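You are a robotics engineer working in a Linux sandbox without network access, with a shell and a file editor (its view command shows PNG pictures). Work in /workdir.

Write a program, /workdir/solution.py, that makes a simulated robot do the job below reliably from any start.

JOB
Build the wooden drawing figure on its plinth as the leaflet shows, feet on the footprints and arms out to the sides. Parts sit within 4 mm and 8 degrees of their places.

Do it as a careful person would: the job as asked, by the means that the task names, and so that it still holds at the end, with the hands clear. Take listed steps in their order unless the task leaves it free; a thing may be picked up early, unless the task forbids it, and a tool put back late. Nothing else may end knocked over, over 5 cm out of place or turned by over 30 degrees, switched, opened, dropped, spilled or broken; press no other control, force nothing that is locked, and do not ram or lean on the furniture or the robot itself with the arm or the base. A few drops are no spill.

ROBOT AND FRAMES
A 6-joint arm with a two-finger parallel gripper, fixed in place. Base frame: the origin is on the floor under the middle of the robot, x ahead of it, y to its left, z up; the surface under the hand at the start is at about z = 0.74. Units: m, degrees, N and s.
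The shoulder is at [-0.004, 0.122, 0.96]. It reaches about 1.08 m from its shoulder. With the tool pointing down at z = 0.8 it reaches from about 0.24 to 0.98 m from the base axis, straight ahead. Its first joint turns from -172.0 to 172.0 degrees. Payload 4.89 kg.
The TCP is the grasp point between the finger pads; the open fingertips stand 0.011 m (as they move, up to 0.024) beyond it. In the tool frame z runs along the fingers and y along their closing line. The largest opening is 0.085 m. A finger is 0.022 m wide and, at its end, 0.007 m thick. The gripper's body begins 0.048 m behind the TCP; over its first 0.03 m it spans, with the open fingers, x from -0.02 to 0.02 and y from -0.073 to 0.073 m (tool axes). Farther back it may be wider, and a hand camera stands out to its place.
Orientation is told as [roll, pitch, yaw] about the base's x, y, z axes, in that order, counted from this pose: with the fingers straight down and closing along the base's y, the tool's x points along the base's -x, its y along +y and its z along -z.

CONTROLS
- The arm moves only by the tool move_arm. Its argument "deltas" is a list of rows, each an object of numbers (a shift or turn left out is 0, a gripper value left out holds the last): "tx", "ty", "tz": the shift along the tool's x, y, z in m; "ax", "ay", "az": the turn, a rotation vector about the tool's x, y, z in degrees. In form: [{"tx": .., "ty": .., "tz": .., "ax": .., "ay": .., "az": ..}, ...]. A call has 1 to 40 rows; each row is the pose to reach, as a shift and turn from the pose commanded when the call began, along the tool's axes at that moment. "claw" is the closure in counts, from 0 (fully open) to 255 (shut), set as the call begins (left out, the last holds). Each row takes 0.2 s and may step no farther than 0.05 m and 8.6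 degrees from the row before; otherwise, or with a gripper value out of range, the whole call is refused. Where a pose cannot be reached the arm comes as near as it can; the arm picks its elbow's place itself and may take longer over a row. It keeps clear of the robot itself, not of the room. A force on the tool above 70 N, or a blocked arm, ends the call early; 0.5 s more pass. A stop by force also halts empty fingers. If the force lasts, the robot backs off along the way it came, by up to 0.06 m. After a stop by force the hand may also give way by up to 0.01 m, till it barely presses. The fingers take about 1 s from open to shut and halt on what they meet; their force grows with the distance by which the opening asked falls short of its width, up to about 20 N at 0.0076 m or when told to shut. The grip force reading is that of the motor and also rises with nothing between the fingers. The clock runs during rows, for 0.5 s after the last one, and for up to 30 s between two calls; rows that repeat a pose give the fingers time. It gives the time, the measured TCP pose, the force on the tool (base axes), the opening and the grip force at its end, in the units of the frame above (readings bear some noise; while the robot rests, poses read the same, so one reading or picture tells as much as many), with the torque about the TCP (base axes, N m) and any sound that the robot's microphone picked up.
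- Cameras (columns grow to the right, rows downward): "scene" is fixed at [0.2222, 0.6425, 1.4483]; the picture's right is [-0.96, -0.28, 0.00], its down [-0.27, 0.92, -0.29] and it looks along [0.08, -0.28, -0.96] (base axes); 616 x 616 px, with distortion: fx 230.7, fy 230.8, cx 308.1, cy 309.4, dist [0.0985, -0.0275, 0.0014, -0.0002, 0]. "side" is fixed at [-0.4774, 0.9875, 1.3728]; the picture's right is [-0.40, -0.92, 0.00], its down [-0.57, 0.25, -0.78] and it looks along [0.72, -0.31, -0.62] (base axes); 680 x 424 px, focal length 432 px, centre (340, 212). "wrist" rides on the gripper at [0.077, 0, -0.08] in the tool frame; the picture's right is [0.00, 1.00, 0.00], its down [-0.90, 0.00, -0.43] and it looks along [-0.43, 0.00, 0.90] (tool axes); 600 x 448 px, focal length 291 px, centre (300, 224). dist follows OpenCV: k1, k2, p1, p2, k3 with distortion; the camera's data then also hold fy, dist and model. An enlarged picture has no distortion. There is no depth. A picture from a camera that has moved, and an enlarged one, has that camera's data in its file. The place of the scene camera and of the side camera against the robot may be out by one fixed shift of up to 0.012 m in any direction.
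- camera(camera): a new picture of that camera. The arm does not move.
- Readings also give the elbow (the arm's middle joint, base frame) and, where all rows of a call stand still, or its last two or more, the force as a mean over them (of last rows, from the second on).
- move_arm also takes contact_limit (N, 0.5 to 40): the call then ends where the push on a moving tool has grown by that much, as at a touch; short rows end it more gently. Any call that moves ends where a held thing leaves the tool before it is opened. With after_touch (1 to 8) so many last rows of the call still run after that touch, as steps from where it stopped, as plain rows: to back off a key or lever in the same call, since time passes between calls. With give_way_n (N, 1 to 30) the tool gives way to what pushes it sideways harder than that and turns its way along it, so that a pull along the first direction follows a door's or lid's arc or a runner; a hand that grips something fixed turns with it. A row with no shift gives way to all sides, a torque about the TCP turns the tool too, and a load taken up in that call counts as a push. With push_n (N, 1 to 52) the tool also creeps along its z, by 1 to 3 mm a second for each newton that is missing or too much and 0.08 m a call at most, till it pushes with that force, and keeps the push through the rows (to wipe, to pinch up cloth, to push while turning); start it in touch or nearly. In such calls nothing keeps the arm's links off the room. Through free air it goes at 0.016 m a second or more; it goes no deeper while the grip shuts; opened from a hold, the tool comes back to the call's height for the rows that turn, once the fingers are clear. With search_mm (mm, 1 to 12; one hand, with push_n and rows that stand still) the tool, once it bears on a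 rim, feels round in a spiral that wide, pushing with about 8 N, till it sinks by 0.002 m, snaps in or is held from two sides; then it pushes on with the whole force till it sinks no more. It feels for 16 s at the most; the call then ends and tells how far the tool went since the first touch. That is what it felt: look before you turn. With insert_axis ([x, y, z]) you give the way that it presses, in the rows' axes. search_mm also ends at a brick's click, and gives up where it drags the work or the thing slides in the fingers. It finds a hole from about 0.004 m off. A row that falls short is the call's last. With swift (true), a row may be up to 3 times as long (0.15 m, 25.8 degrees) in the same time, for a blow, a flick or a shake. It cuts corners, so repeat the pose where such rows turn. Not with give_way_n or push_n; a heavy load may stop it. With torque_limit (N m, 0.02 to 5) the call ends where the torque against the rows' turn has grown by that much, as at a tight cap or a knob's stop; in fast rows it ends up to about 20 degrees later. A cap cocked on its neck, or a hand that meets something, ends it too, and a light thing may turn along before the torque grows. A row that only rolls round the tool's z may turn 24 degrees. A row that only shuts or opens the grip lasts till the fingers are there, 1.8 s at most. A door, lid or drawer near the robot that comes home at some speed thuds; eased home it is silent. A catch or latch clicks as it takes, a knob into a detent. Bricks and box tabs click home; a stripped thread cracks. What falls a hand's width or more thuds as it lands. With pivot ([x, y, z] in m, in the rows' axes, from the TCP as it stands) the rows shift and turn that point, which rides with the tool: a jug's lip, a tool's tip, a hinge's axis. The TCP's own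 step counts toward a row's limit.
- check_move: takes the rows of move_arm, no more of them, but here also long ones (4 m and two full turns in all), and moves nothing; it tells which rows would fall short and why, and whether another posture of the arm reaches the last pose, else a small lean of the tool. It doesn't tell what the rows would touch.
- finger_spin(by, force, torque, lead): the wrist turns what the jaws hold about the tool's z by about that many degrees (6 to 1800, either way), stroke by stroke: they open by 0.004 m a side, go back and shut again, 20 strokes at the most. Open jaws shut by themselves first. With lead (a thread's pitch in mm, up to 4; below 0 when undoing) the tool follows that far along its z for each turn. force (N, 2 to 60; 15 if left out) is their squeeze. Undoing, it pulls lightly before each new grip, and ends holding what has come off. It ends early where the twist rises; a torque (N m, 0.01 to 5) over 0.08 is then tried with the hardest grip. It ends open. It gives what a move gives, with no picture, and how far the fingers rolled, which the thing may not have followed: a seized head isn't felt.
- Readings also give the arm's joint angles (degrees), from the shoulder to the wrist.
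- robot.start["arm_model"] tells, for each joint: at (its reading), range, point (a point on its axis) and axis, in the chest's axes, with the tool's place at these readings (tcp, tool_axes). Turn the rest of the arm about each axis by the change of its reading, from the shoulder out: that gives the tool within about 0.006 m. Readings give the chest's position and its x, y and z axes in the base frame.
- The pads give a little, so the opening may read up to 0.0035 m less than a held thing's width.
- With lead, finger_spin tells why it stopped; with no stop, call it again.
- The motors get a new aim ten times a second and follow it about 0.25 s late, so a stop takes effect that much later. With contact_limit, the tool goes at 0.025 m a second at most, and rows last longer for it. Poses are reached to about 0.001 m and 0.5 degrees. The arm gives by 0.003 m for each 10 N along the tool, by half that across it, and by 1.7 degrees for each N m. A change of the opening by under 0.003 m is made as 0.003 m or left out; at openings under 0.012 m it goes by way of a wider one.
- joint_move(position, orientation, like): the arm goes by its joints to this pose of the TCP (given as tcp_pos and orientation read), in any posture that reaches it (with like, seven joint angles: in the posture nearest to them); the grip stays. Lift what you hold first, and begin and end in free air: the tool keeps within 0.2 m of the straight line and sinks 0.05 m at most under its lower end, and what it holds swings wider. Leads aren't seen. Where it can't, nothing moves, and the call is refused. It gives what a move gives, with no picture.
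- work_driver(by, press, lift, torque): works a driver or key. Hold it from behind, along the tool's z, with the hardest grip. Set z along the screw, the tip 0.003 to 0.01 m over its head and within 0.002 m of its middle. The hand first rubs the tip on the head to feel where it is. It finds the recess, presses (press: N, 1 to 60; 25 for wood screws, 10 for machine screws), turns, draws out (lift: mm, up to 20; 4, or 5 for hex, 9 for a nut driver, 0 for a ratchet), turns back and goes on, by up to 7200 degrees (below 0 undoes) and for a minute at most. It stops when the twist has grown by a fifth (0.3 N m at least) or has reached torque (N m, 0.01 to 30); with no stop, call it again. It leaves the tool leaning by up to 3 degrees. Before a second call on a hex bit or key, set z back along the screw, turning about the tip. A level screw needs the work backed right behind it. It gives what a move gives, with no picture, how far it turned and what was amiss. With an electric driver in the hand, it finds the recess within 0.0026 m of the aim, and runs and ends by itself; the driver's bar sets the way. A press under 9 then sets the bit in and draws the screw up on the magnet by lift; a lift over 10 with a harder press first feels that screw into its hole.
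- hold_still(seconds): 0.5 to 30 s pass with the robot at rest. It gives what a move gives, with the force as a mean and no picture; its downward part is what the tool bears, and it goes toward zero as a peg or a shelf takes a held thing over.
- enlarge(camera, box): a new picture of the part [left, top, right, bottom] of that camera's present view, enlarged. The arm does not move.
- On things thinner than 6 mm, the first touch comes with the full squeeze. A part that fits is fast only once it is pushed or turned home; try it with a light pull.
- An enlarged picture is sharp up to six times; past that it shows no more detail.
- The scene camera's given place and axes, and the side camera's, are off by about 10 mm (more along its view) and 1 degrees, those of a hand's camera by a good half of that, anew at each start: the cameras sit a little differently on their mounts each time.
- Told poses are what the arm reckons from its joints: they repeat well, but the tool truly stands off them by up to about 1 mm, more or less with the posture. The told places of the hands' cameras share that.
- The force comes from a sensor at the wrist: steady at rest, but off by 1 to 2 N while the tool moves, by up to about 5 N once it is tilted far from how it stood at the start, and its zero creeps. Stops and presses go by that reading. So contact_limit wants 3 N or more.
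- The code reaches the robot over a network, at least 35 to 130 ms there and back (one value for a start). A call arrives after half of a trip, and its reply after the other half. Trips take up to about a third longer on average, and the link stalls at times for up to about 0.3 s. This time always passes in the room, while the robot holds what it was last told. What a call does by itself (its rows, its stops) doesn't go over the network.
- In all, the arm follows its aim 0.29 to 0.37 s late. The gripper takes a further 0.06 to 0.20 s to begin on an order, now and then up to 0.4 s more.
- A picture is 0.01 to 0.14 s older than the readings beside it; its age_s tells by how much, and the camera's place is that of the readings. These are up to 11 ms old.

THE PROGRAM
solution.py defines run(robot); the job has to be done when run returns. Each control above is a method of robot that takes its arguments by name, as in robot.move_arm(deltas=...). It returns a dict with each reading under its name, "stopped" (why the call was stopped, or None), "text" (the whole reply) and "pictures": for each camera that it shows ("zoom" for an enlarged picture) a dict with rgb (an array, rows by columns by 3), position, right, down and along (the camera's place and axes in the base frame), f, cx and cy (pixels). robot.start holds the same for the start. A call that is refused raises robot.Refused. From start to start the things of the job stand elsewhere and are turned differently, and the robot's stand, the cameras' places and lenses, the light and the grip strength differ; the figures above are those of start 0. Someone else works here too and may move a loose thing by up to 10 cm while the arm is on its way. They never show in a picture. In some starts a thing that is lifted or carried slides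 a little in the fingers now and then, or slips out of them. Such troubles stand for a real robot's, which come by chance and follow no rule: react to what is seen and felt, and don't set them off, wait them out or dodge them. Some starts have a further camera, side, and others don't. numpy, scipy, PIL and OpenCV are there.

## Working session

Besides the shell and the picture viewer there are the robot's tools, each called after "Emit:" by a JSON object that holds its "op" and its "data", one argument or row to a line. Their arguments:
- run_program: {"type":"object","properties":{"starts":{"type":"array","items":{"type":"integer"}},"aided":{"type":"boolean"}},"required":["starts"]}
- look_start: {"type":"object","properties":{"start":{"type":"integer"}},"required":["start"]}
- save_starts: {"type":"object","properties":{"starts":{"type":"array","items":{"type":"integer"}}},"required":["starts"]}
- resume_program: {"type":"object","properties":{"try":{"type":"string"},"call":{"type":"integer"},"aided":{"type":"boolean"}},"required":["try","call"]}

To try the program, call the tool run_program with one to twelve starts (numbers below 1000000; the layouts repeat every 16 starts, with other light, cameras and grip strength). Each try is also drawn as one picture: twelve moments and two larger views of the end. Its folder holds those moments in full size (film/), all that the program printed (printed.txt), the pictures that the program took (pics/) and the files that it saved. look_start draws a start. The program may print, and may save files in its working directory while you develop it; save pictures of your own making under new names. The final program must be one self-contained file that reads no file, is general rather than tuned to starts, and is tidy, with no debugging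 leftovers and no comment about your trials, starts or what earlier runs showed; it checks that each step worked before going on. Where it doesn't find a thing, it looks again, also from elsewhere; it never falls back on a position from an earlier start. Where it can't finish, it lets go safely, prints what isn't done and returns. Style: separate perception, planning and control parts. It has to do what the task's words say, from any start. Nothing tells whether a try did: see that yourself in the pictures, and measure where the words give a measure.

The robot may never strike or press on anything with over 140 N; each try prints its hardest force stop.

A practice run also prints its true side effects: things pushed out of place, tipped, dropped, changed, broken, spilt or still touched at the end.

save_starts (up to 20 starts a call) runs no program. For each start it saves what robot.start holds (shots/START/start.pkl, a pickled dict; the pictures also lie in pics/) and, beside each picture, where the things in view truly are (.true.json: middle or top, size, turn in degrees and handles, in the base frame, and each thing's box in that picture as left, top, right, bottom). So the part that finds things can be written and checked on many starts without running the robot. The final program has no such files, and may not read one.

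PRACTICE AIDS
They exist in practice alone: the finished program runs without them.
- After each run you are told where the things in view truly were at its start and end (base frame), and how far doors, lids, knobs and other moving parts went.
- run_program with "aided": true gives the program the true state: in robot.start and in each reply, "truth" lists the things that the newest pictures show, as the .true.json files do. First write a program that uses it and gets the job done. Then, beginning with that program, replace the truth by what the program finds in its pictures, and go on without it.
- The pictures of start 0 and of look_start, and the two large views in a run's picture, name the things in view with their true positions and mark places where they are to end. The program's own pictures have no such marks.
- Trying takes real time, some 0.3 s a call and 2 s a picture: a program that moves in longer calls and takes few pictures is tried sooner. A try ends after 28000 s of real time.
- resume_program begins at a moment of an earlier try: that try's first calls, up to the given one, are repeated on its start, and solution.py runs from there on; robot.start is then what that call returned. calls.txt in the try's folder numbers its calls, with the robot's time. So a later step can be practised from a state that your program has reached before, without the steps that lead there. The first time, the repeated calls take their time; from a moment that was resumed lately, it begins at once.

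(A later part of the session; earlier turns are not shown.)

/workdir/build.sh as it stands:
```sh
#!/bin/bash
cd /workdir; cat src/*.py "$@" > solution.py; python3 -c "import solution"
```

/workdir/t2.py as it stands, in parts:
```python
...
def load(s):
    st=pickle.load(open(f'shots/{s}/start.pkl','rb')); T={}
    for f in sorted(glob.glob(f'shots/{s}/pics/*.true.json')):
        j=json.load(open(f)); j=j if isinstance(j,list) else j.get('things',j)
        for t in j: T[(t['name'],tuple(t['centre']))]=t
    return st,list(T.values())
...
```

```bash
cd /workdir && cat src/g_arm.py exp4.py exp4r.py exp6.py
```

```text
# ======================================================================================
# Control, part 1: the arm, the fingers and the wrist camera
# ======================================================================================

class Arm:
    def __init__(self, robot):
        self.robot, self.reading = robot, robot.start
        self.lens = robot.start["pictures"]["wrist"]
        self.mount, self.white = np.eye(4), np.zeros(3)
        self.aim = self.pose
        self.load = None  # the held thing, in the tool frame
        self.grasp = None

    @property
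    def pose(self):
        rotation = Rotation.from_euler("xyz", self.reading["orientation"], degrees=True).as_matrix()
        return pose_of(self.reading["tcp_pos"], rotation @ TOOL_DOWN)

    @property
    def opening(self):
        return max(self.reading["opening"], 0.0)

    @property
    def force(self):
        return np.array(self.reading.get("mean force", self.reading["contact_force"]))

    def send(self, poses, rest, **options):
        """One call through the poses; tells whether it ran to its end."""
        back, rows = inverse(self.aim), []
        for pose in poses:
            step = back @ pose
            values = np.r_[step[:3, 3], turn_vector(step[:3, :3]) / DEG]
            rows.append(dict(zip(("tx", "ty", "tz", "ax", "ay", "az"), map(float, values))))
        try:
            self.reading = self.robot.move_arm(deltas=rows + rows[-1:] * rest, **options)
        except self.robot.Refused as refusal:
            self.aim = self.pose
            raise Trouble(f"a move was refused: {refusal}")
        self.reckon(poses[-1])
        return not self.reading["stopped"] and gap(self.pose, poses[-1])[0] < 0.012

    def reckon(self, asked):
        """Keeps track of the commanded pose. The arm follows it in coarse steps, so readings correct it only slowly."""
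        distance, angle = gap(asked, self.pose)
        if self.reading["stopped"] or distance > 0.012:
            self.aim = self.pose
        elif np.linalg.norm(self.force) > 3:
            self.aim = asked
        else:
            error = inverse(asked) @ self.pose
            self.aim = asked @ pose_of(error[:3, 3] * max(0.15, 1 - 1.0 * MM / (distance + 1e-9)),
                                       turn(turn_vector(error[:3, :3]) * max(0.08, 1 - 0.5 * DEG / (angle + 1e-9))))

    def follow(self, way, rest=2, **options):
        """Runs along a finely drawn way in as few rows as the robot takes."""
        poses, last = [], self.aim
        for pose, following in zip(way, way[1:]):
            distance, angle = gap(last, following)
            if distance > min(0.02 + 0.01 * len(poses), 0.042) or angle > 7.6 * DEG:
                poses.append(pose)
                last = pose
        poses.append(way[-1])
        while poses:
            some, poses = poses[:36], poses[36:]
            if not self.send(some, 0 if poses else rest, **options):
                raise Trouble(f"the arm was stopped on its way ({self.reading['stopped']})")

    def slide(self, goal, stride=0.02, rest=2, **options):
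        """A straight move; tells whether it ran to its end."""
        start = self.aim
        distance, angle = gap(start, goal)
        count = int(np.clip(max(distance / stride, angle / (5 * DEG)), 0, 35)) + 1
        spin = turn_vector(goal[:3, :3] @ start[:3, :3].T)
        return self.send([pose_of(start[:3, 3] + share * (goal - start)[:3, 3], turn(share * spin) @ start[:3, :3])
                          for share in np.arange(1, count + 1) / count], rest, **options)

    @staticmethod
    def claw_for(opening):
        return int(np.clip(round((0.0853 - opening) / 0.000334), 0, 255))

    def set_fingers(self, opening):
        self.send([self.aim], 2, claw=self.claw_for(opening))

    def look(self, points=None, margin=1.15):
        """A picture from the wrist, enlarged round the points if there are any."""
        tool = self.pose
        screens = [Thing(hand_shape(round(self.opening, 3)), tool)]
        if self.load is not None:
            screens.append(Thing(self.load.shape, tool @ self.load.pose))
        if points is None:
            picture = self.robot.camera(camera="wrist")["pictures"]["wrist"]
        else:
            whole = View(self.lens, tool, self.mount)
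            pixels = np.clip(whole.project(points) + 0.5, 0, whole.size)
            low, high = pixels.min(0), pixels.max(0)
            half = np.clip(np.max((high - low + 12) / whole.size) * margin, 0.2, 0.999) * whole.size / 2
            middle = np.clip((low + high) / 2, half + 0.01, whole.size - half - 0.01)
            box = [float(value) for value in np.r_[middle - half, middle + half]]
            picture = self.robot.enlarge(camera="wrist", box=box)["pictures"]["zoom"]
        view = View(picture, tool, self.mount, screens)
        view.white = self.white
        return view


import pickle
np.set_printoptions(precision=2, suppress=True, linewidth=170)
LOG=[]
def ps(P): return f'{P[:3,3]*1000} rv {turn_vector(P[:3,:3])/DEG}'
SH={s.name:s for s in list(GRIPS)+[PLINTH]}
def truth_pose(t):
    off={'wooden foot':(0,.01,0),'wooden upper arm':(-.025,0,0)}.get(t['name'],0)
    return pose_of(t['centre'][:2]+[t['foot_top_z'][0]],turn(Z*t['yaw']*DEG))@pose_of(off)
def viewpoint(target,dist,az,tilt=0):
    R=turn(Z*az)@turn(Y*-tilt)@TOOL_DOWN; cam=pose_of((0,0,0),R)@CAMERA_ON_TOOL
    return pose_of(np.array(target)-dist*cam[:3,2]-cam[:3,3],R)
class B:
    def __init__(s,robot):
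        s.robot=robot; s.arm=Arm(robot); s.kin=Kinematics(robot.start); s.steps=leaflet_steps(); s.loose=[]; s.table=.74; s.fixed=np.zeros((0,3))
    @property
    def plinth(s): return s.steps[0].thing.pose
    def things(s,but=()): return [t for t in s.loose+[x.thing for x in s.steps if x.thing] if t not in but]
    def space(s,*but): return Space(s.kin,s.table,s.fixed,s.things(but))
    def travel(s,goal,opening=None):
        a=s.arm; kw={} if opening is None else dict(claw=a.claw_for(opening))
        a.follow(s.space().route(a.aim,goal,max(opening or 0,a.opening),a.load),**kw)
    def look(s,tag,pts):
        v=s.arm.look(pts); LOG.append((tag,dict(rgb=v.rgb,f=v.focal,cx=v.centre[0]+.5,cy=v.centre[1]+.5),v.tool,v.mount,s.arm.opening,s.arm.load and (s.arm.load.shape.name,s.arm.load.pose),[(t.shape.name,t.pose) for t in s.things()])); return v
    def truth(s,seed=False):
        T=s.robot.camera(camera='scene')['truth']
        L=[Thing(SH[t['name'].replace('wooden ','').replace('figure ','')],shifted(truth_pose(t),Z*(s.table-.74))) for t in T if 'wooden' in t['name'] or 'plinth' in t['name']]
        if seed: s.steps[0].thing=[t for t in L if t.shape is PLINTH][0]; s.loose=[t for t in L if t.shape is not PLINTH]
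        return L
    def report(s,tag):
        for t in s.robot.camera(camera='side')['truth']:
            if t['centre'][2]>.92: print('  T',tag,t['name'],apply(inverse(s.plinth),t['centre'])*1000,t['yaw'],t['tilt'])
    def calib(s):
        P=s.plinth; az=np.arctan2(P[1,3],P[0,3])-12*DEG; vs=[]; c=P[:3,3]+Z*.02
        s.fixed=apply(P,[(x,.19+h*.73,h) for x in np.arange(-.12,.32,.02) for h in np.arange(0,.28,.015)])
        for d,t,y in [(.24,0,-150),(.36,0,-90),(.24,0,0),(.24,25,0),(.24,0,90),(.36,0,150)]:
            s.travel(viewpoint(c,d,az+y*DEG,t*DEG)); vs.append(s.look('cal',apply(P,PLINTH.points)))
        s.arm.mount,b=calibrate(vs,s.steps[0].thing); s.steps[0].thing.pose=b.pose
        dz=b.pose[2,3]-s.table; s.table+=dz
        for t in s.loose: t.pose=shifted(t.pose,Z*dz)
        print('mount',ps(s.arm.mount),'plinth',ps(b.pose),b.support)
    def heard(s): return [l for l in s.arm.reading['text'].split('\n') if 'heard' in l]
    def take(s,move,tag):
        a=s.arm; t,g=move.thing,move.grasp; hover=backed_off(t.pose@g.tool); vs=[]
        for p in viewpoints(s.space(),hover,g.opening)+[hover]:
            s.travel(p,g.opening); vs.append(s.look('pre'+tag,t.points))
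        b=fit(vs,t,[.003,.003,.001,0,0,.1 if t.shape.symmetry else 0],others=s.things())
        print('  pre',(b.pose-t.pose)[:3,3]*1000,round(b.support,2),'single',[(fit([v],b.thing,[.002,.002,0,0,0,0]).pose-b.pose)[:2,3]*1000 for v in vs])
        if b.support<.7: raise Trouble('lost')
        t.pose=b.pose; G=t.pose@g.tool
        a.slide(backed_off(G,.006),contact_limit=6); e=(inverse(G)@a.pose)[:3,3]*1000; a.slide(G); print('  at',e,ps(inverse(G)@a.pose))
        a.load=Thing(t.shape,inverse(a.pose)@t.pose); s.loose.remove(t); a.grasp=g
        a.set_fingers(0); a.slide(shifted(a.pose,Z*LIFT),stride=.006); print('  w',a.opening,a.reading['grasp_force'],a.force)
    def inhand(s,vs):
        a=s.arm; W=[]
        for v in vs:
            w=View(dict(rgb=v.rgb,f=v.focal,cx=v.centre[0]+.5,cy=v.centre[1]+.5),np.eye(4),v.mount,[Thing(hand_shape(round(a.opening,3)),np.eye(4))]); W.append(w)
        r=a.load.shape.symmetry>0; fr=pose_of((0,0,.015))
        A=fit(W,a.load,[.0003,.0007,.0004,.025,.007,.05*r],frame=fr); Bb=fit(W,a.load,[.003,.001,.004,.03,.1,.06*r],frame=fr)
        for n,b in (('tight',A),('wide ',Bb)): print('  '+n,b.state[:3]*1000,b.state[3:]/DEG,'socket',(b.pose-a.load.pose)[:3,3]*1000,round(b.support,2),round(b.length*1000))
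        return A
    def measure(s,vs,steps,tag):
        bodies={}
        for st in steps:
            par=bodies.get(st.parents[0]) if st.pegs else None; sym=st.shape.symmetry>0; i=s.steps.index(st)
            tilt=.08 if i>=10 or (i==8 and s.steps[10].thing) else .01 if i>2 else .002
            bodies[st]=Body(st.thing,[.0004,.0004,.0004,tilt,tilt,.05*sym] if par else [.0015,.0015,.001,tilt,tilt,.05*sym],parent=par)
        Fitter(vs,list(bodies.values()),s.things([st.thing for st in steps])).run()
        for st,b in bodies.items():
            print('  ',tag,st.name,'moved',(b.pose-st.thing.pose)[:3,3]*1000,'off',ps(inverse(st.drawn(s.plinth))@b.pose),round(b.support,2),round(b.length*1000)); st.thing.pose=b.pose
    def chain(s,st):
        i=s.steps.index(st)
        if i<8: return [st]
        return [x for x in s.steps[8:] if x.thing]
    def insert(s,st,move,tag,press=0,pull=0,raise_=0):
        a=s.arm; seat=st.seat(s.plinth); spin=inverse(seat)@move.goal; spin[:3,3]=0
        at=lambda h,dx=0: seat@pose_of((dx,0,h))@spin@inverse(a.load.pose)
        vs=[]
        for p in viewpoints(s.space(),at(.035),a.opening,a.load):
            s.travel(p); near=np.concatenate([x.thing.points for x in st.parents]); near=near[near[:,2]>seat[2,3]-.045]
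            vs.append(s.look('aim'+tag,np.r_[near,apply(a.pose@a.load.pose,a.load.shape.points)]))
        a.load.pose=s.inhand(vs).pose
        s.measure(vs,st.parents if len(st.parents)>1 else s.chain(st.parents[0]),'aim')
        seat=st.seat(s.plinth)
        def rep(t): print('  '+t,ps(inverse(seat)@a.pose@a.load.pose@inverse(spin)),'F',seat[:3,:3].T@a.force,a.reading['stopped'] or '',s.heard() or '')
        s.travel(at(.03))
        for k in range(1):
            a.slide(at(.0125),stride=.006); rep('above')
            if np.linalg.norm((inverse(seat)@a.pose@a.load.pose)[:2,3])<.0003: break
        for h in (.0075,.003,0): a.slide(at(h),stride=.002); rep('down')
        if press: a.slide(at(-press/2700),stride=.001); rep('press'); a.slide(at(0)); rep('ease')
        if pull: a.slide(at(0,pull)); rep('pull')
        st.thing=Thing(st.shape,seat@spin); g=a.grasp; a.load=None
        a.set_fingers(g.opening); print('  open',s.heard())
        a.slide(backed_off(a.pose),stride=.01); s.check(st,tag)
    def check(s,st,tag):
        a=s.arm; vs=[]; ch=s.chain(st)
        for p in viewpoints(s.space(),a.pose,a.opening):
            s.travel(p); vs.append(s.look('set'+tag,np.concatenate([x.thing.points for x in ([st] if len(ch)<3 else ch)])))
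        s.measure(vs,ch,'set')
        if len(ch)>1: s.report(tag)
    def place(s,i,**kw):
        st=s.steps[i]; print('=====',i,st.name,s.arm.reading['time'])
        for attempt in range(3):
            moves=[m for m in (fitting_move(s.space(t),t,st.seat(s.plinth),s.plinth) for t in s.loose if t.shape is st.shape) if m]
            m=min(moves,key=lambda m:m.cost); print('  cost',round(m.cost,2),'lean',round(angle_between(m.grasp.tool[:3,2],-Z)/DEG))
            try: s.take(m,str(i)); break
            except Trouble as e:
                print('  trouble',e); s.arm.slide(shifted(s.arm.pose,Z*.1)); s.travel(pose_of((.45,.4,1.1),turn(Z*.8)@TOOL_DOWN))
                m.thing.pose=min((t for t in s.truth() if t.shape is st.shape and all(gap(t.pose,o.pose)[0]>.01 for o in s.things([m.thing]))),key=lambda t:gap(t.pose,m.thing.pose)[0]).pose
        s.insert(st,m,str(i),**kw)
    def save(s):
        st=dict(model=s.robot.start['arm_model'],mount=s.arm.mount,table=s.table,fixed=s.fixed,loose=[(t.shape.name,t.pose) for t in s.loose],built=[x.thing and x.thing.pose for x in s.steps],time=s.arm.reading['time'])
        pickle.dump(st,open(f'state{sum(x.thing is not None for x in s.steps)}.pkl','wb'))
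def run(robot):
    b=B(robot); b.truth(True)
    try:
        b.calib()
        for i in range(1,14):
            b.place(i,press=12 if i<10 else 0); b.save()
        b.travel(pose_of((.45,.4,1.1),turn(Z*.8)@TOOL_DOWN)); b.report('end'); robot.hold_still(seconds=30); b.report('end+30')
        r=robot.camera(camera='side')['pictures']['side']; R=np.array([r[k] for k in ('right','down','along')])
        for n,p,w in (('final',b.plinth[:3,3]+Z*.18,150),('leaf',apply(b.plinth,(.12,.23,.04)),60)):
            l=R@(p-r['position']); u=l[:2]/l[2]*r['f']+(r['cx'],r['cy'])
            q=robot.enlarge(camera='side',box=[u[0]-w,u[1]-w*.62,u[0]+w,u[1]+w*.62])['pictures']['zoom']; cv2.imwrite(n+'.png',q['rgb'][:,:,::-1])
    finally:
        pickle.dump(LOG,open('log.pkl','wb'))
STATE={'model': {'at': [34.03, 2.38, 0.0, 105.6, 108.01, 90.01, 34.04], 'range': [[-170.0, 170.0], [-95.0, 112.0], [0.0, 0.0], [2.0, 164.0], [-66.0, 273.0], [-170.0, 170.0], [-175.0, 175.0]], 'point': [[0.06, 0.0, 0.0], [-0.0172, 0.1144, 0.0], [-0.0172, 0.1144, 0.0], [0.0707, 0.0157, 0.4246], [0.3797, 0.2243, 0.3036], [0.3087, 0.3296, 0.3036], [0.3916, 0.3856, 0.2037]], 'axis': [[0.0, 0.0, 1.0], [-0.5596, 0.8288, 0.0], [0.0, 0.0, 0.0], [-0.5596, 0.8288, 0.0], [0.5596, -0.8288, 0.0], [-0.8288, -0.5596, -0.0006], [0.0006, 0.0001, -1.0]], 'slides': [False, False, False, False, False, False, False], 'tcp': [0.3917, 0.3856, 0.0616], 'tool_axes': [[-1.0, 0.0002, -0.0006], [0.0002, 1.0, 0.0001], [0.0006, 0.0001, -1.0]]}, 'mount': [[1.0, 0.000452, 0.000682, -0.001782], [-0.000453, 0.999999, 0.001383, -0.004841], [-0.000682, -0.001383, 0.999999, 0.00311], [0.0, 0.0, 0.0, 1.0]], 'table': 0.7400072979928389, 'loose': [('upper arm', [[0.994522, 0.104528, 0.0, 0.304137], [-0.104528, 0.994522, 0.0, 0.680613], [0.0, 0.0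, 1.0, 0.740007], [0.0, 0.0, 0.0, 1.0]]), ('upper arm', [[0.62932, -0.777146, 0.0, 0.408267], [0.777146, 0.62932, 0.0, 0.296571], [0.0, 0.0, 1.0, 0.740007], [0.0, 0.0, 0.0, 1.0]]), ('forearm', [[0.809017, 0.587785, 0.0, 0.345], [-0.587785, 0.809017, 0.0, 0.46], [0.0, 0.0, 1.0, 0.752007], [0.0, 0.0, 0.0, 1.0]]), ('forearm', [[0.809017, 0.587785, 0.0, 0.423], [-0.587785, 0.809017, 0.0, 0.477], [0.0, 0.0, 1.0, 0.752007], [0.0, 0.0, 0.0, 1.0]])], 'built': [[[0.706943, 0.707269, -0.001462, 0.201961], [-0.707269, 0.706944, 0.00079, 0.639701], [0.001592, 0.000476, 0.999999, 0.740093], [0.0, 0.0, 0.0, 1.0]], [[0.698614, 0.715499, -0.000343, 0.196877], [-0.715499, 0.698612, -0.001691, 0.656022], [-0.00097, 0.001427, 0.999999, 0.760989], [0.0, 0.0, 0.0, 1.0]], [[0.719805, 0.694174, -0.001619, 0.218907], [-0.694175, 0.719807, 0.000484, 0.634979], [0.001501, 0.000775, 0.999999, 0.761227], [0.0, 0.0, 0.0, 1.0]], [[0.965985, -0.258594, 0.001011, 0.196901], [0.258596, 0.965981, -0.002804, 0.656499], [-0.000252, 0.00297, 0.999996, 0.784791], [0.0, 0.0, 0.0, 1.0]], [[-0.965864, -0.259042, -0.001759, 0.219213], [0.259042, -0.965866, 5e-06, 0.635139], [-0.001701, -0.000451, 0.999998, 0.784498], [0.0, 0.0, 0.0, 1.0]], [[-0.258595, -0.965986, -0.000198, 0.196681], [0.965986, -0.258595, -0.000227, 0.656342], [0.000168, -0.00025, 1.0, 0.844062], [0.0, 0.0, 0.0, 1.0]], [[-0.500202, 0.865908, 0.000183, 0.218487], [-0.865884, -0.500187, -0.00757, 0.634952], [-0.006463, -0.003944, 0.999971, 0.844036], [0.0, 0.0, 0.0, 1.0]], [[0.704435, 0.709644, 0.013259, 0.207383], [-0.70976, 0.704393, 0.008402, 0.644867], [-0.003377, -0.015329, 0.999877, 0.910951], [0.0, 0.0, 0.0, 1.0]], [[0.703436, 0.710755, 0.002341, 0.20853], [-0.710756, 0.703439, -0.000513, 0.645099], [-0.002011, -0.001303, 0.999997, 0.954697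], [0.0, 0.0, 0.0, 1.0]], [[0.498966, -0.866618, 0.002655, 0.208833], [0.86662, 0.498955, -0.003742, 0.644932], [0.001918, 0.004168, 0.999989, 1.021916], [0.0, 0.0, 0.0, 1.0]], None, None, None, None]}
def run(robot):
    robot.start.setdefault('arm_model',STATE['model']); robot.start.update({k:v for k,v in robot.hold_still(seconds=.5).items() if k!='pictures'}); robot.start['pictures']=robot.camera(camera='wrist')['pictures']
    b=B(robot); b.arm.mount=np.array(STATE['mount']); b.table=STATE['table']; b.loose=[Thing(SH[n],np.array(P)) for n,P in STATE['loose']]
    for s,P in zip(b.steps,STATE['built']):
        if P: s.thing=Thing(s.shape,np.array(P))
    b.fixed=apply(b.plinth,[(x,.19+h*.73,h) for x in np.arange(-.12,.32,.02) for h in np.arange(0,.28,.015)])
    try:
        b.place(10,pull=.0012); b.place(11,pull=.0012); robot.hold_still(seconds=10); b.report('wait'); b.place(12); b.place(13)
    finally:
        pickle.dump(LOG,open('log.pkl','wb'))
```

```bash
cd /workdir && sed -n 255,268p runs/010_start7/calls.txt; grep -n "=====" runs/010_start7/printed.txt; ./build.sh exp4.py exp6.py; tail -40 runs/010_start7/printed.txt
```

```text
255 450.6 s move_arm
256 452.0 s move_arm
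257 454.6 s move_arm
258 457.0 s move_arm
259 458.9 s move_arm
260 459.0 s enlarge
261 460.8 s move_arm
262 460.9 s enlarge
263 461.2 s camera
264 470.1 s move_arm
265 473.7 s move_arm
266 473.9 s enlarge
267 475.7 s move_arm
268 475.8 s enlarge
2:===== 1 right foot 20.8
19:===== 2 left foot 70.3
36:===== 3 right shin 121.3
55:===== 4 left shin 172.1
71:===== 5 right thigh 219.9
88:===== 6 left thigh 268.4
104:===== 7 pelvis 317.0
121:===== 8 chest 365.7
137:===== 9 head 412.9
157:===== 10 right upper arm 460.8
181:===== 11 left upper arm 519.9
208:===== 12 right forearm 575.6
238:===== 13 left forearm 626.5
  w 0.0084 39.0 [-0.53 -0.39  0.33]
  tight [-0.17 -0.75  0.05] [-0.52 -0.35  0.8 ] socket [-0.53 -0.25  0.04] 0.85 125
  wide  [-0.49 -0.14  3.4 ] [ 0.2  -1.85 -1.3 ] socket [-2.3  -0.32  3.36] 0.85 128
   aim chest moved [ 0.77 -0.77 -0.85] off [ 0.88  0.34 -1.67] rv [ 0.02 -0.51 -0.51] 0.79 284
   aim head moved [ 0.03 -0.02 -0.83] off [ 0.7   0.42 -2.78] rv [  0.    -0.54 104.87] 0.92 113
   aim right upper arm moved [ 0.17 -0.15 -1.59] off [-1.2  -0.36 -1.41] rv [ 1.71  9.48 -0.12] 0.56 5
   aim left upper arm moved [ 0.12  0.05 -0.04] off [ 0.14 -0.01 -1.36] rv [-0.93  6.55 -0.11] 0.9 376
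   aim right forearm moved [ 0.01  0.01 -3.13] off [ -0.86   0.92 -10.43] rv [-0.06 -7.85  0.02] 0.0 0
  above [ 0.08  0.2  12.87] rv [-0.06 -0.21  0.17] F [0.34 0.04 0.71]  
  down [0.12 0.3  7.11] rv [-0.16  0.29  0.18] F [ 0.08 -0.04  1.25]  
  down [-0.55 -0.63  2.82] rv [-0.   -0.2  -0.33] F [0.31 0.32 0.93]  
  down [-0.04  0.88  0.24] rv [0.15 0.2  0.08] F [0.33 0.03 0.85]  
  open []
   set chest moved [ 0.02 -0.12 -0.13] off [ 0.98  0.27 -1.8 ] rv [ 0.04 -0.76  0.05] 0.78 259
   set head moved [-0.    0.01 -0.17] off [ 0.69  0.43 -2.95] rv [ -0.08  -0.68 105.43] 0.98 109
   set right upper arm moved [-0.35 -0.26 -0.29] off [-1.14  0.07 -1.7 ] rv [1.65 9.74 0.43] 0.0 0
   set left upper arm moved [-0.12  0.15  0.03] off [-0.04  0.01 -1.33] rv [-0.93  7.78  0.69] 0.83 253
   set right forearm moved [-0.74 -0.6  -0.52] off [ -0.95  -0.03 -10.95] rv [-0.01 -8.1   0.57] 0.0 0
   set left forearm moved [ 0.86  0.56 -1.38] off [ 1.84  1.1  -8.67] rv [0.19 6.52 1.7 ] 0.78 179
  T 13 wooden pelvis [  0.84   8.11 197.9 ] -45.0 0
  T 13 wooden chest [  0.92   8.14 252.9 ] -45.0 0
  T 13 wooden head [  1.     8.16 301.9 ] 60.0 0
  T 13 wooden upper arm [ 62.46   8.86 261.8 ] -44.0 6
  T 13 wooden upper arm [-60.58   8.83 262.  ] 135.0 7
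  T 13 wooden forearm [-91.64   8.84 296.05] -45.0 7
  T 13 wooden forearm [ 93.62   8.89 295.75] -44.0 7
  T end wooden pelvis [  0.84   8.11 197.9 ] -45.0 0
  T end wooden chest [  0.92   8.14 252.9 ] -45.0 0
  T end wooden head [  1.     8.16 301.9 ] 60.0 0
  T end wooden upper arm [ 62.46   8.86 261.8 ] -44.0 6
  T end wooden upper arm [-60.58   8.83 262.  ] 135.0 7
  T end wooden forearm [-91.64   8.84 296.05] -45.0 7
  T end wooden forearm [ 93.62   8.89 295.75] -44.0 7
  T end+30 wooden pelvis [  0.84   8.11 197.9 ] -45.0 0
  T end+30 wooden chest [  0.92   8.14 252.9 ] -45.0 0
  T end+30 wooden head [  1.     8.16 301.9 ] 60.0 0
  T end+30 wooden upper arm [ 62.46   8.86 261.8 ] -44.0 6
  T end+30 wooden upper arm [-60.58   8.83 262.  ] 135.0 7
  T end+30 wooden forearm [-91.64   8.84 296.05] -45.0 7
  T end+30 wooden forearm [ 93.62   8.89 295.75] -44.0 7
```

Emit:
{"op": "resume_program", "data": {
  "try": "010_start7",
  "call": 263,
  "aided": true
}}

```text
start 7: the program crashed; ended at 652 s after 97 calls; force stops 0; side effects: none; picture: runs/012_start7/film.png
truly, at the start (base frame, m): wooden foot middle [0.097, 0.591, 0.757], turned 54.0 degrees; wooden foot middle [-0.002, 0.761, 0.757], turned -1.0 degrees; wooden shin middle [0.137, 0.791, 0.775], turned 89.0 degrees; wooden shin middle [0.259, 0.536, 0.787], turned 68.0 degrees; wooden thigh middle [0.514, 0.459, 0.779], turned 133.0 degrees; wooden thigh middle [0.441, 0.575, 0.779], turned 135.0 degrees; wooden pelvis middle [0.247, 0.758, 0.767], turned -46.0 degrees; wooden chest middle [-0.017, 0.594, 0.779], turned -38.0 degrees; wooden head middle [0.198, 0.815, 0.76], turned -26.0 degrees; wooden upper arm middle [0.329, 0.678, 0.753], turned -6.0 degrees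; wooden upper arm middle [0.424, 0.316, 0.753], turned 51.0 degrees; wooden forearm middle [0.345, 0.46, 0.787], turned -36.0 degrees; wooden forearm middle [0.423, 0.477, 0.787], turned -36.0 degrees; peg board middle [0.342, 0.5, 0.751], turned -36.0 degrees; figure plinth middle [0.201, 0.64, 0.755], turned -45.0 degrees; leaflet middle [0.478, 0.775, 0.873], turned -44.0 degrees
truly, at the end (base frame, m): wooden foot middle [0.19, 0.649, 0.777], turned -45.0 degrees; wooden foot middle [0.211, 0.628, 0.777], turned -44.0 degrees; wooden shin middle [0.197, 0.656, 0.818], turned 15.0 degrees; wooden shin middle [0.218, 0.635, 0.818], turned 165.0 degrees; wooden thigh middle [0.197, 0.657, 0.882], turned 90.0 degrees; wooden thigh middle [0.219, 0.635, 0.882], turned -120.0 degrees; wooden pelvis middle [0.208, 0.646, 0.938], turned -46.0 degrees; wooden chest middle [0.208, 0.645, 0.993], turned -46.0 degrees; wooden head middle [0.208, 0.645, 1.042], turned 60.0 degrees; wooden upper arm middle [0.251, 0.601, 1.003], turned -45.0 degrees; wooden upper arm middle [0.165, 0.689, 1.002], turned 135.0 degrees; wooden forearm middle [0.143, 0.711, 1.036], turned -45.0 degrees; wooden forearm middle [0.257, 0.36, 0.749], turned -7.0 degrees; figure plinth middle [0.201, 0.64, 0.755], turned -45.0 degrees; peg board middle [0.342, 0.5, 0.751], turned -36.0 degrees; leaflet middle [0.478, 0.775, 0.873], turned -44.0 degrees
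-0.14  3.05] rv [-0.11  0.13  0.15] F [0.05 0.14 0.93]  
  down [-0.05 -0.2   0.16] rv [-0.11  0.13  0.15] F [-0.12 -0.21  0.07]  
  open []
   set chest moved [-0.18  0.19 -0.14] off [ 0.31  0.24 -0.61] rv [ 0.19  0.44 -0.98] 0.76 248
   set head moved [-0.07  0.19 -0.26] off [ 0.95  0.35 -1.85] rv [  0.76   0.1  104.39] 0.97 101
   set right upper arm moved [0.36 0.11 0.31] off [-1.07 -0.34  0.23] rv [1.31 7.54 0.21] 0.82 256
   set left upper arm moved [-0.36 -0.22 -0.31] off [ 0.43 -0.62 -0.68] rv [-0.77  7.25 -0.96] 0.0 0
   set right forearm moved [-0.26  0.27 -1.71] off [-0.76  0.62 -6.85] rv [ 0.02 -6.39  0.39] 0.81 183
  T 12 wooden pelvis [  0.13   8.82 197.9 ] -46.0 0
  T 12 wooden chest [  0.92   8.14 252.9 ] -46.0 0
  T 12 wooden head [  1.     8.16 301.9 ] 60.0 0
  T 12 wooden upper arm [ 62.46   7.45 262.8 ] -45.0 6
  T 12 wooden upper arm [-60.58   8.83 262.  ] 135.0 7
  T 12 wooden forearm [-91.64   8.84 296.05] -45.0 7
===== 13 left forearm 626.8
  cost 0.19 lean 0
  pre [ 0.36 -0.17  0.6 ] 0.98 single [array([ 0.04, -0.16]), array([-0.07,  0.02]), array([0.03, 0.06])]
  at [ 0.02 -0.42 -5.99] [ 0.16 -0.4  -0.29] rv [-0.1   0.   -0.12]
  w 0.0084 39.2 [ 0.52 -0.28  0.03]
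Traceback (most recent call last):
  File "solution.py", line 1122, in run
    b.place(10,pull=.0012); b.place(11,pull=.0012); robot.hold_still(seconds=10); b.report('wait'); b.place(12); b.place(13)
                                                                                                                 ~~~~~~~^^^^
  File "solution.py", line 1110, in place
    s.insert(st,m,str(i),**kw)
    ~~~~~~~~^^^^^^^^^^^^^^^^^^
  File "solution.py", line 1079, in insert
    s.travel(p); near=np.concatenate([x.thing.points for x in st.parents]); near=near[near[:,2]>seat[2,3]-.045]
    ~~~~~~~~^^^
  File "solution.py", line 1021, in travel
    a.follow(s.space().route(a.aim,goal,max(opening or 0,a.opening),a.load),**kw)
    ~~~~~~~~^^^^^^^^^^^^^^^^^^^^^^^^^^^^^^^^^^^^^^^^^^^^^^^^^^^^^^^^^^^^^^^^^^^^^
  File "solution.py", line 962, in follow
    raise Trouble(f"the arm was stopped on its way ({self.reading['stopped']})")
<run_path>.Trouble: the arm was stopped on its way (stopped in row 27: the held thing left the tool; the commanded pose is now the measured one)
```

```bash
cd /workdir && cat runs/012_start7/printed.txt | cut -c1-170 | head -90; tail -5 runs/012_start7/calls.txt
```

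```text
===== 10 right upper arm 462.4
  cost 0.46 lean 0
  pre [0.87 0.51 0.46] 0.9 single [array([-0.18, -0.09]), array([0.15, 0.25]), array([ 0.06, -0.12])]
  at [-0.1  -0.16 -6.24] [ 0.14 -0.35  0.16] rv [-0.1   0.   -0.06]
  w 0.0157 38.5 [ 0.02 -0.29  0.47]
  tight [ 0.45 -0.49 -0.22] [ 0.27 -0.27 -0.05] socket [ 0.4  -0.52 -0.34] 0.85 244
  wide  [ 1.02 -0.46 -0.93] [ 0.28  0.1  -0.15] socket [ 1.04 -0.45 -0.88] 0.87 248
   aim chest moved [-0.06 -0.14 -0.25] off [ 0.92  0.18 -0.55] rv [ 0.09 -0.1  -0.23] 0.91 304
   aim head moved [-0.37 -0.1  -0.25] off [ 1.    0.08 -0.83] rv [  0.19  -0.16 105.13] 0.0 0
  above [ 0.23  0.38 12.83] rv [-0.14 -0.03  0.1 ] F [-0.23 -0.23  0.67]  
  down [-0.47 -0.31  7.63] rv [-0.14 -0.03  0.1 ] F [-0.35  0.24  0.8 ]  
  down [-0.25 -0.52  3.03] rv [-0.14 -0.03  0.1 ] F [-0.23 -0.    0.19]  
  down [-0.15 -0.23  0.57] rv [-0.14  0.07  0.1 ] F [-0.17  0.32  1.37]  
  pull [ 0.92 -0.3  -0.13] rv [-0.14  0.07  0.1 ] F [-0.17  0.62  1.07]  
  open []
   set chest moved [-0.07  0.12  0.57] off [0.78 0.21 0.02] rv [ 0.32 -0.46 -0.6 ] 0.94 170
   set head moved [-0.56  0.23  0.57] off [ 0.44 -0.15 -0.26] rv [  0.02  -0.62 104.77] 0.0 0
   set right upper arm moved [-0.11  0.14  0.59] off [-0.68 -0.29 -0.02] rv [-0.72  5.4  -0.24] 0.78 327
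  T 10 wooden pelvis [  0.84   8.11 197.9 ] -46.0 0
  T 10 wooden chest [  0.92   8.14 252.9 ] -46.0 1
  T 10 wooden head [  1.     8.16 301.9 ] 60.0 1
  T 10 wooden upper arm [-60.58   8.83 262.  ] 135.0 7
===== 11 left upper arm 516.9
  cost 2.26 lean 10
  pre [ 1.32 -0.1   0.59] 0.92 single [array([-0.  , -0.05]), array([ 0.01, -0.06]), array([-0.11,  0.13])]
  at [-0.44  0.16 -5.4 ] [-0.11 -0.18  0.13] rv [ 0.02 -0.2   0.12]
  w 0.0159 39.6 [0.  0.  0.3]
  tight [ 0.19 -0.43 -0.37] [ 0.12 -0.22  0.14] socket [ 0.13 -0.52 -0.45] 0.84 258
  wide  [ 0.78 -0.47 -1.13] [0.12 0.18 0.18] socket [ 0.83 -0.56 -1.08] 0.88 273
   aim chest moved [ 0.34 -0.01  0.08] off [1.03 0.45 0.1 ] rv [ 0.2  -0.49 -0.66] 0.84 387
   aim head moved [ 0.85 -0.05 -0.36] off [ 1.07  0.42 -0.62] rv [ -0.05  -0.34 104.7 ] 0.94 45
   aim right upper arm moved [0.41 0.08 0.06] off [-0.91 -0.64  0.04] rv [-0.61  5.43 -0.3 ] 0.0 0
  above [-0.37  0.06 12.34] rv [-0.01 -0.19 -0.15] F [0.68 0.22 0.81]  
  down [-0.48  0.26  7.64] rv [-0.01 -0.19 -0.15] F [-0.3   0.68  0.77]  
  down [0.12 0.03 2.84] rv [-0.01 -0.19 -0.15] F [-0.16  0.74  0.3 ]  
  down [ 0.09 -0.12  0.14] rv [-0.01 -0.19 -0.15] F [0.01 0.63 1.55]  
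  pull [1.3  0.09 0.03] rv [-0.01 -0.19 -0.15] F [0.24 0.88 1.99]  
  open []
   set chest moved [ 0.06  0.16 -0.02] off [0.96 0.61 0.08] rv [ 0.3  -0.56 -0.47] 0.93 203
   set head moved [ 0.13  0.06 -0.11] off [ 1.12  0.55 -0.73] rv [  0.03  -0.37 104.9 ] 0.95 16
   set right upper arm moved [-0.1   0.06 -0.06] off [-0.79 -0.61 -0.02] rv [-0.71  5.5  -0.11] 0.0 0
   set left upper arm moved [-0.13  0.26  0.23] off [ 0.43 -0.    0.63] rv [-0.68  6.25 -0.46] 0.8 336
  T 11 wooden pelvis [  0.13   8.82 197.9 ] -46.0 0
  T 11 wooden chest [  0.92   8.14 252.9 ] -46.0 0
  T 11 wooden head [  1.     8.16 301.9 ] 60.0 0
  T 11 wooden upper arm [ 62.46   7.45 261.8 ] -45.0 6
  T 11 wooden upper arm [-60.58   8.83 262.  ] 135.0 6
  T wait wooden pelvis [  0.13   8.82 197.9 ] -46.0 0
  T wait wooden chest [  0.92   8.14 252.9 ] -46.0 0
  T wait wooden head [  1.     8.16 301.9 ] 60.0 0
  T wait wooden upper arm [ 62.46   7.45 261.8 ] -45.0 6
  T wait wooden upper arm [-60.58   8.83 262.  ] 135.0 6
===== 12 right forearm 569.1
  cost 0.14 lean 0
  pre [ 0.08 -0.06  0.24] 1.0 single [array([ 0.  , -0.05]), array([ 0.07, -0.01]), array([-0.08,  0.07])]
  at [ 0.32 -0.03 -6.05] [ 0.4   0.41 -0.05] rv [ 0.    0.1  -0.06]
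  w 0.0084 38.7 [ 0.35 -0.22  0.35]
  tight [0.12 0.05 0.13] [-0.19 -0.06  0.23] socket [0.06 0.23 0.13] 0.89 146
  wide  [ 1.17 -0.01 -0.87] [-0.25 -0.67 -0.73] socket [ 0.5   0.25 -0.88] 0.9 147
   aim chest moved [-0.54  0.01 -0.55] off [ 0.57  0.23 -0.47] rv [ 0.26  0.17 -0.23] 0.78 271
   aim head moved [-0.19 -0.22 -0.85] off [ 1.14  0.27 -1.58] rv [  0.57  -0.02 105.13] 0.94 110
   aim right upper arm moved [-0.35 -0.5  -0.05] off [-0.89 -0.01 -0.07] rv [ 1.64  5.61 -0.26] 0.78 326
   aim left upper arm moved [-0.08 -0.21 -1.01] off [ 0.52 -0.21 -0.38] rv [-0.74  6.98 -0.21] 0.0 0
  above [ 0.14  0.07 13.01] rv [-0.11  0.13  0.15] F [ 0.47 -0.15 -0.3 ]  
  down [-0.43  0.    7.94] rv [-0.11  0.13  0.15] F [-0.05 -0.67 -0.43]  
  down [ 0.23 -0.14  3.05] rv [-0.11  0.13  0.15] F [0.05 0.14 0.93]  
  down [-0.05 -0.2   0.16] rv [-0.11  0.13  0.15] F [-0.12 -0.21  0.07]  
  open []
   set chest moved [-0.18  0.19 -0.14] off [ 0.31  0.24 -0.61] rv [ 0.19  0.44 -0.98] 0.76 248
   set head moved [-0.07  0.19 -0.26] off [ 0.95  0.35 -1.85] rv [  0.76   0.1  104.39] 0.97 101
   set right upper arm moved [0.36 0.11 0.31] off [-1.07 -0.34  0.23] rv [1.31 7.54 0.21] 0.82 256
   set left upper arm moved [-0.36 -0.22 -0.31] off [ 0.43 -0.62 -0.68] rv [-0.77  7.25 -0.96] 0.0 0
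   set right forearm moved [-0.26  0.27 -1.71] off [-0.76  0.62 -6.85] rv [ 0.02 -6.39  0.39] 0.81 183
  T 12 wooden pelvis [  0.13   8.82 197.9 ] -46.0 0
  T 12 wooden chest [  0.92   8.14 252.9 ] -46.0 0
  T 12 wooden head [  1.     8.16 301.9 ] 60.0 0
  T 12 wooden upper arm [ 62.46   7.45 262.8 ] -45.0 6
  T 12 wooden upper arm [-60.58   8.83 262.  ] 135.0 7
  T 12 wooden forearm [-91.64   8.84 296.05] -45.0 7
===== 13 left forearm 626.8
  cost 0.19 lean 0
  pre [ 0.36 -0.17  0.6 ] 0.98 single [array([ 0.04, -0.16]), array([-0.07,  0.02]), array([0.03, 0.06])]
  at [ 0.02 -0.42 -5.99] [ 0.16 -0.4  -0.29] rv [-0.1   0.   -0.12]
  w 0.0084 39.2 [ 0.52 -0.28  0.03]
Traceback (most recent call last):
  File "solution.py", line 1122, in run
356 639.6 s move_arm
357 641.0 s move_arm
358 643.0 s move_arm
359 645.4 s move_arm
360 651.8 s move_arm
```

View /workdir/runs/012_start7/film.png

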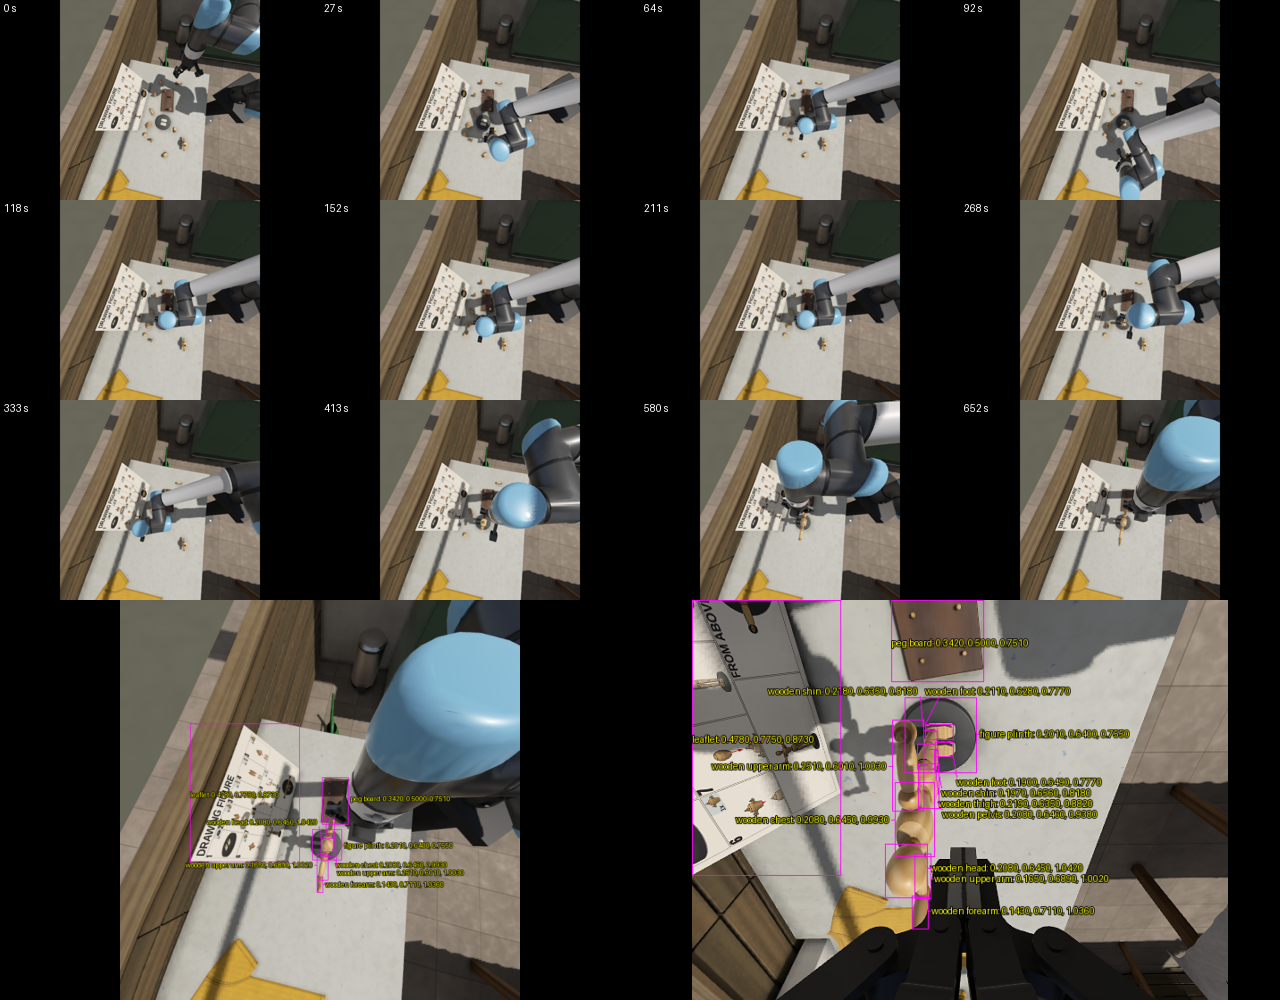

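```bash
cd /workdir
cat t2.py show.py; cat t3.py | head -40; python3 - <<'E'
import pickle,json,numpy as np
for s in range(16):
    st=pickle.load(open(f'shots/{s}/start.pkl','rb'))
    print(s,st['tcp_pos'],st['orientation'],list(st['pictures']),st['pictures']['wrist']['rgb'].shape,round(st['pictures']['wrist']['f']),np.round(st['pictures']['scene']['position'],2),np.round(st['pictures']['scene']['along'],2))
E
```

```text
from show import *
import json,glob
def truth_pose(t):
    off={'wooden foot':(0,.01,0),'wooden upper arm':(-.025,0,0)}.get(t['name'],0)
    return pose_of(t['centre'][:2]+[t['foot_top_z'][0]],turn(Z*t['yaw']*DEG))@pose_of(off)
SH={s.name:s for s in GRIPS}
def load(s):
    st=pickle.load(open(f'shots/{s}/start.pkl','rb')); T={}
    for f in sorted(glob.glob(f'shots/{s}/pics/*.true.json')):
        j=json.load(open(f)); j=j if isinstance(j,list) else j.get('things',j)
        for t in j: T[(t['name'],tuple(t['centre']))]=t
    return st,list(T.values())
if __name__=='__main__':
    st,T=load(0); K=Kinematics(st); rng=np.random.default_rng(0)
    for k in range(3):
        P=pose_of(rng.normal(size=3)*.1+(.3,.5,.9),turn(rng.normal(size=3)*.3)@turn(Z*k)@TOOL_DOWN); q=K.solve(P); print(q/DEG,gap(K.forward(q)[0],P))
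    print([t for t in T if 'wooden' not in t['name']])
from solution import *
import pickle,time
np.set_printoptions(precision=2, suppress=True, linewidth=170)
def overlay(v,things,others=(),gamma=1,label=''):
    im=(255*(v.rgb[:,:,::-1]/255.)**gamma).astype(np.uint8).copy()
    for t in things:
        sc=v.pixel_size(t.pose[:3,3])
        pts,nr,lk=outline(v,t,list(things)+list(others),max(4,.0007/sc))
        if not len(pts): continue
        off,w=find_edges(v,v.project(pts),nr,lk,max(3,.0008/sc))
        met=np.max(w*(np.abs(off)*sc<max(.0003,sc)),1)
        for u,m in zip(v.project(pts),met):
            cv2.circle(im,tuple(np.round(u).astype(int).tolist()),1,(0,255,0) if m>.2 else (0,200,255) if m>.08 else (0,0,255),-1)
    if label: cv2.putText(im,label,(5,25),0,.7,(255,0,255),2)
    return im
def sheet(ims,cols,path='v/a.png',scale=1):
    ims=list(ims)
    while len(ims)%cols: ims.append(ims[0]*0)
    im=np.vstack([np.hstack(ims[i:i+cols]) for i in range(0,len(ims),cols)])
    cv2.imwrite(path,cv2.resize(im,None,fx=scale,fy=scale,interpolation=cv2.INTER_AREA))
def ps(P): return f'{P[:3,3]*1000} rv {turn_vector(P[:3,:3])/DEG}'
from solution import *
import t2,time,sys
for s in range(16):
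    st,T=t2.load(s); b=B(type('R',(),dict(start=st))); 
    L=[(t['name'].replace('wooden ','').replace('figure ',''),t) for t in T if 'wooden' in t['name'] or 'plinth' in t['name']]
    things=[Thing(SH[n],truth_pose(t)) for n,t in L if t['tilt']<5]
    pl=[t for t in things if t.shape is PLINTH]
    if not pl: print(s,'no plinth'); continue
    b.steps[0].thing=pl[0]; b.loose=[t for t in things if t.shape is not PLINTH]; P=b.plinth
    b.fixed=apply(P,[(x,.2+h*.73,h) for x in np.arange(-.25,.26,.02) for h in np.arange(0,.28,.015)])
    out=[];t0=time.time()
    for stp in b.steps[1:]:
        c=[t for t in b.loose if t.shape is stp.shape]
        moves=[m for m in (fitting_move(b.space(t),t,stp.seat(P),P) for t in c) if m]
        if moves:
            m=min(moves,key=lambda m:m.cost); out.append(f'{m.cost:.1f}/{angle_between(m.grasp.tool[:3,2],-Z)/DEG:.0f}'); b.loose.remove(m.thing)
        else:
            out.append('XX' if c else '--'); 
            if c: b.loose.remove(c[0])
        stp.thing=Thing(stp.shape,stp.drawn(P))
    print(s,round(np.linalg.norm(P[:2,3]-(.06,0)),2),' '.join(out),round(time.time()-t0,1))
0 [0.4192, 0.339, 1.0233] [0.0, 0.0, 0.0] ['scene', 'wrist', 'side'] (448, 600, 3) 291 [0.22 0.64 1.45] [ 0.08 -0.28 -0.96]
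1 [0.226, 0.4333, 1.0041] [-0.1, 0.1, 0.0] ['scene', 'wrist', 'side'] (448, 600, 3) 291 [0.4  0.64 1.45] [ 0.03 -0.35 -0.94]
2 [-0.03, 0.6044, 1.0045] [0.0, 0.4, 0.3] ['scene', 'wrist', 'side'] (448, 600, 3) 291 [ 0.21 -0.63  1.46] [-0.24  0.87 -0.43]
3 [-0.0128, 0.5209, 1.0009] [0.0, 0.0, 0.0] ['scene', 'wrist', 'side'] (448, 600, 3) 291 [ 0.4  -0.48  1.3 ] [ 0.17  0.74 -0.65]
4 [0.3829, 0.5051, 1.0235] [0.0, 0.1, 0.0] ['scene', 'wrist', 'side'] (448, 600, 3) 291 [ 0.23 -0.48  1.46] [ 0.25  0.9  -0.34]
5 [0.231, 0.4435, 1.0775] [-0.1, 0.0, 0.1] ['scene', 'wrist', 'side'] (448, 600, 3) 291 [0.06 0.65 1.29] [ 0.48 -0.16 -0.86]
6 [0.3577, 0.4457, 1.0221] [0.0, 0.0, 0.0] ['scene', 'wrist', 'side'] (448, 600, 3) 291 [0.23 0.5  1.29] [ 0.31  0.13 -0.94]
7 [0.3918, 0.3855, 1.0215] [0.0, 0.0, 0.0] ['scene', 'wrist', 'side'] (448, 600, 3) 291 [0.23 0.65 1.45] [ 0.19 -0.12 -0.97]
8 [0.4732, 0.322, 1.0889] [0.0, 0.0, 0.0] ['scene', 'wrist', 'side'] (448, 600, 3) 291 [0.41 0.64 1.29] [ 0.32 -0.47 -0.82]
9 [0.0733, 0.5593, 1.0398] [0.0, 0.0, 0.0] ['scene', 'wrist', 'side'] (448, 600, 3) 291 [ 0.4  -0.47  1.46] [ 0.06  0.92 -0.38]
10 [0.3296, 0.4211, 1.0636] [0.0, 0.0, 0.0] ['scene', 'wrist', 'side'] (448, 600, 3) 291 [0.22 0.65 1.45] [-0.03 -0.08 -1.  ]
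11 [0.3203, 0.3372, 1.0514] [0.0, 0.1, -0.1] ['scene', 'wrist', 'side'] (448, 600, 3) 291 [0.06 0.65 1.45] [ 0.21 -0.06 -0.98]
12 [0.3419, 0.3473, 1.0538] [0.0, 0.0, 0.0] ['scene', 'wrist', 'side'] (448, 600, 3) 291 [ 0.4  -0.63  1.3 ] [ 0.09  0.84 -0.54]
13 [-0.0939, 0.5474, 1.0718] [0.1, 0.0, 0.0] ['scene', 'wrist', 'side'] (448, 600, 3) 291 [0.39 0.5  1.45] [-0.46  0.16 -0.87]
14 [0.4309, 0.3379, 1.0497] [0.0, 0.1, -0.1] ['scene', 'wrist', 'side'] (448, 600, 3) 291 [0.22 0.64 1.45] [ 0.04 -0.2  -0.98]
15 [0.573, 0.0154, 1.0497] [0.0, 0.0, 0.0] ['scene', 'wrist', 'side'] (448, 600, 3) 291 [0.23 0.49 1.45] [ 0.43 -0.32 -0.84]
```

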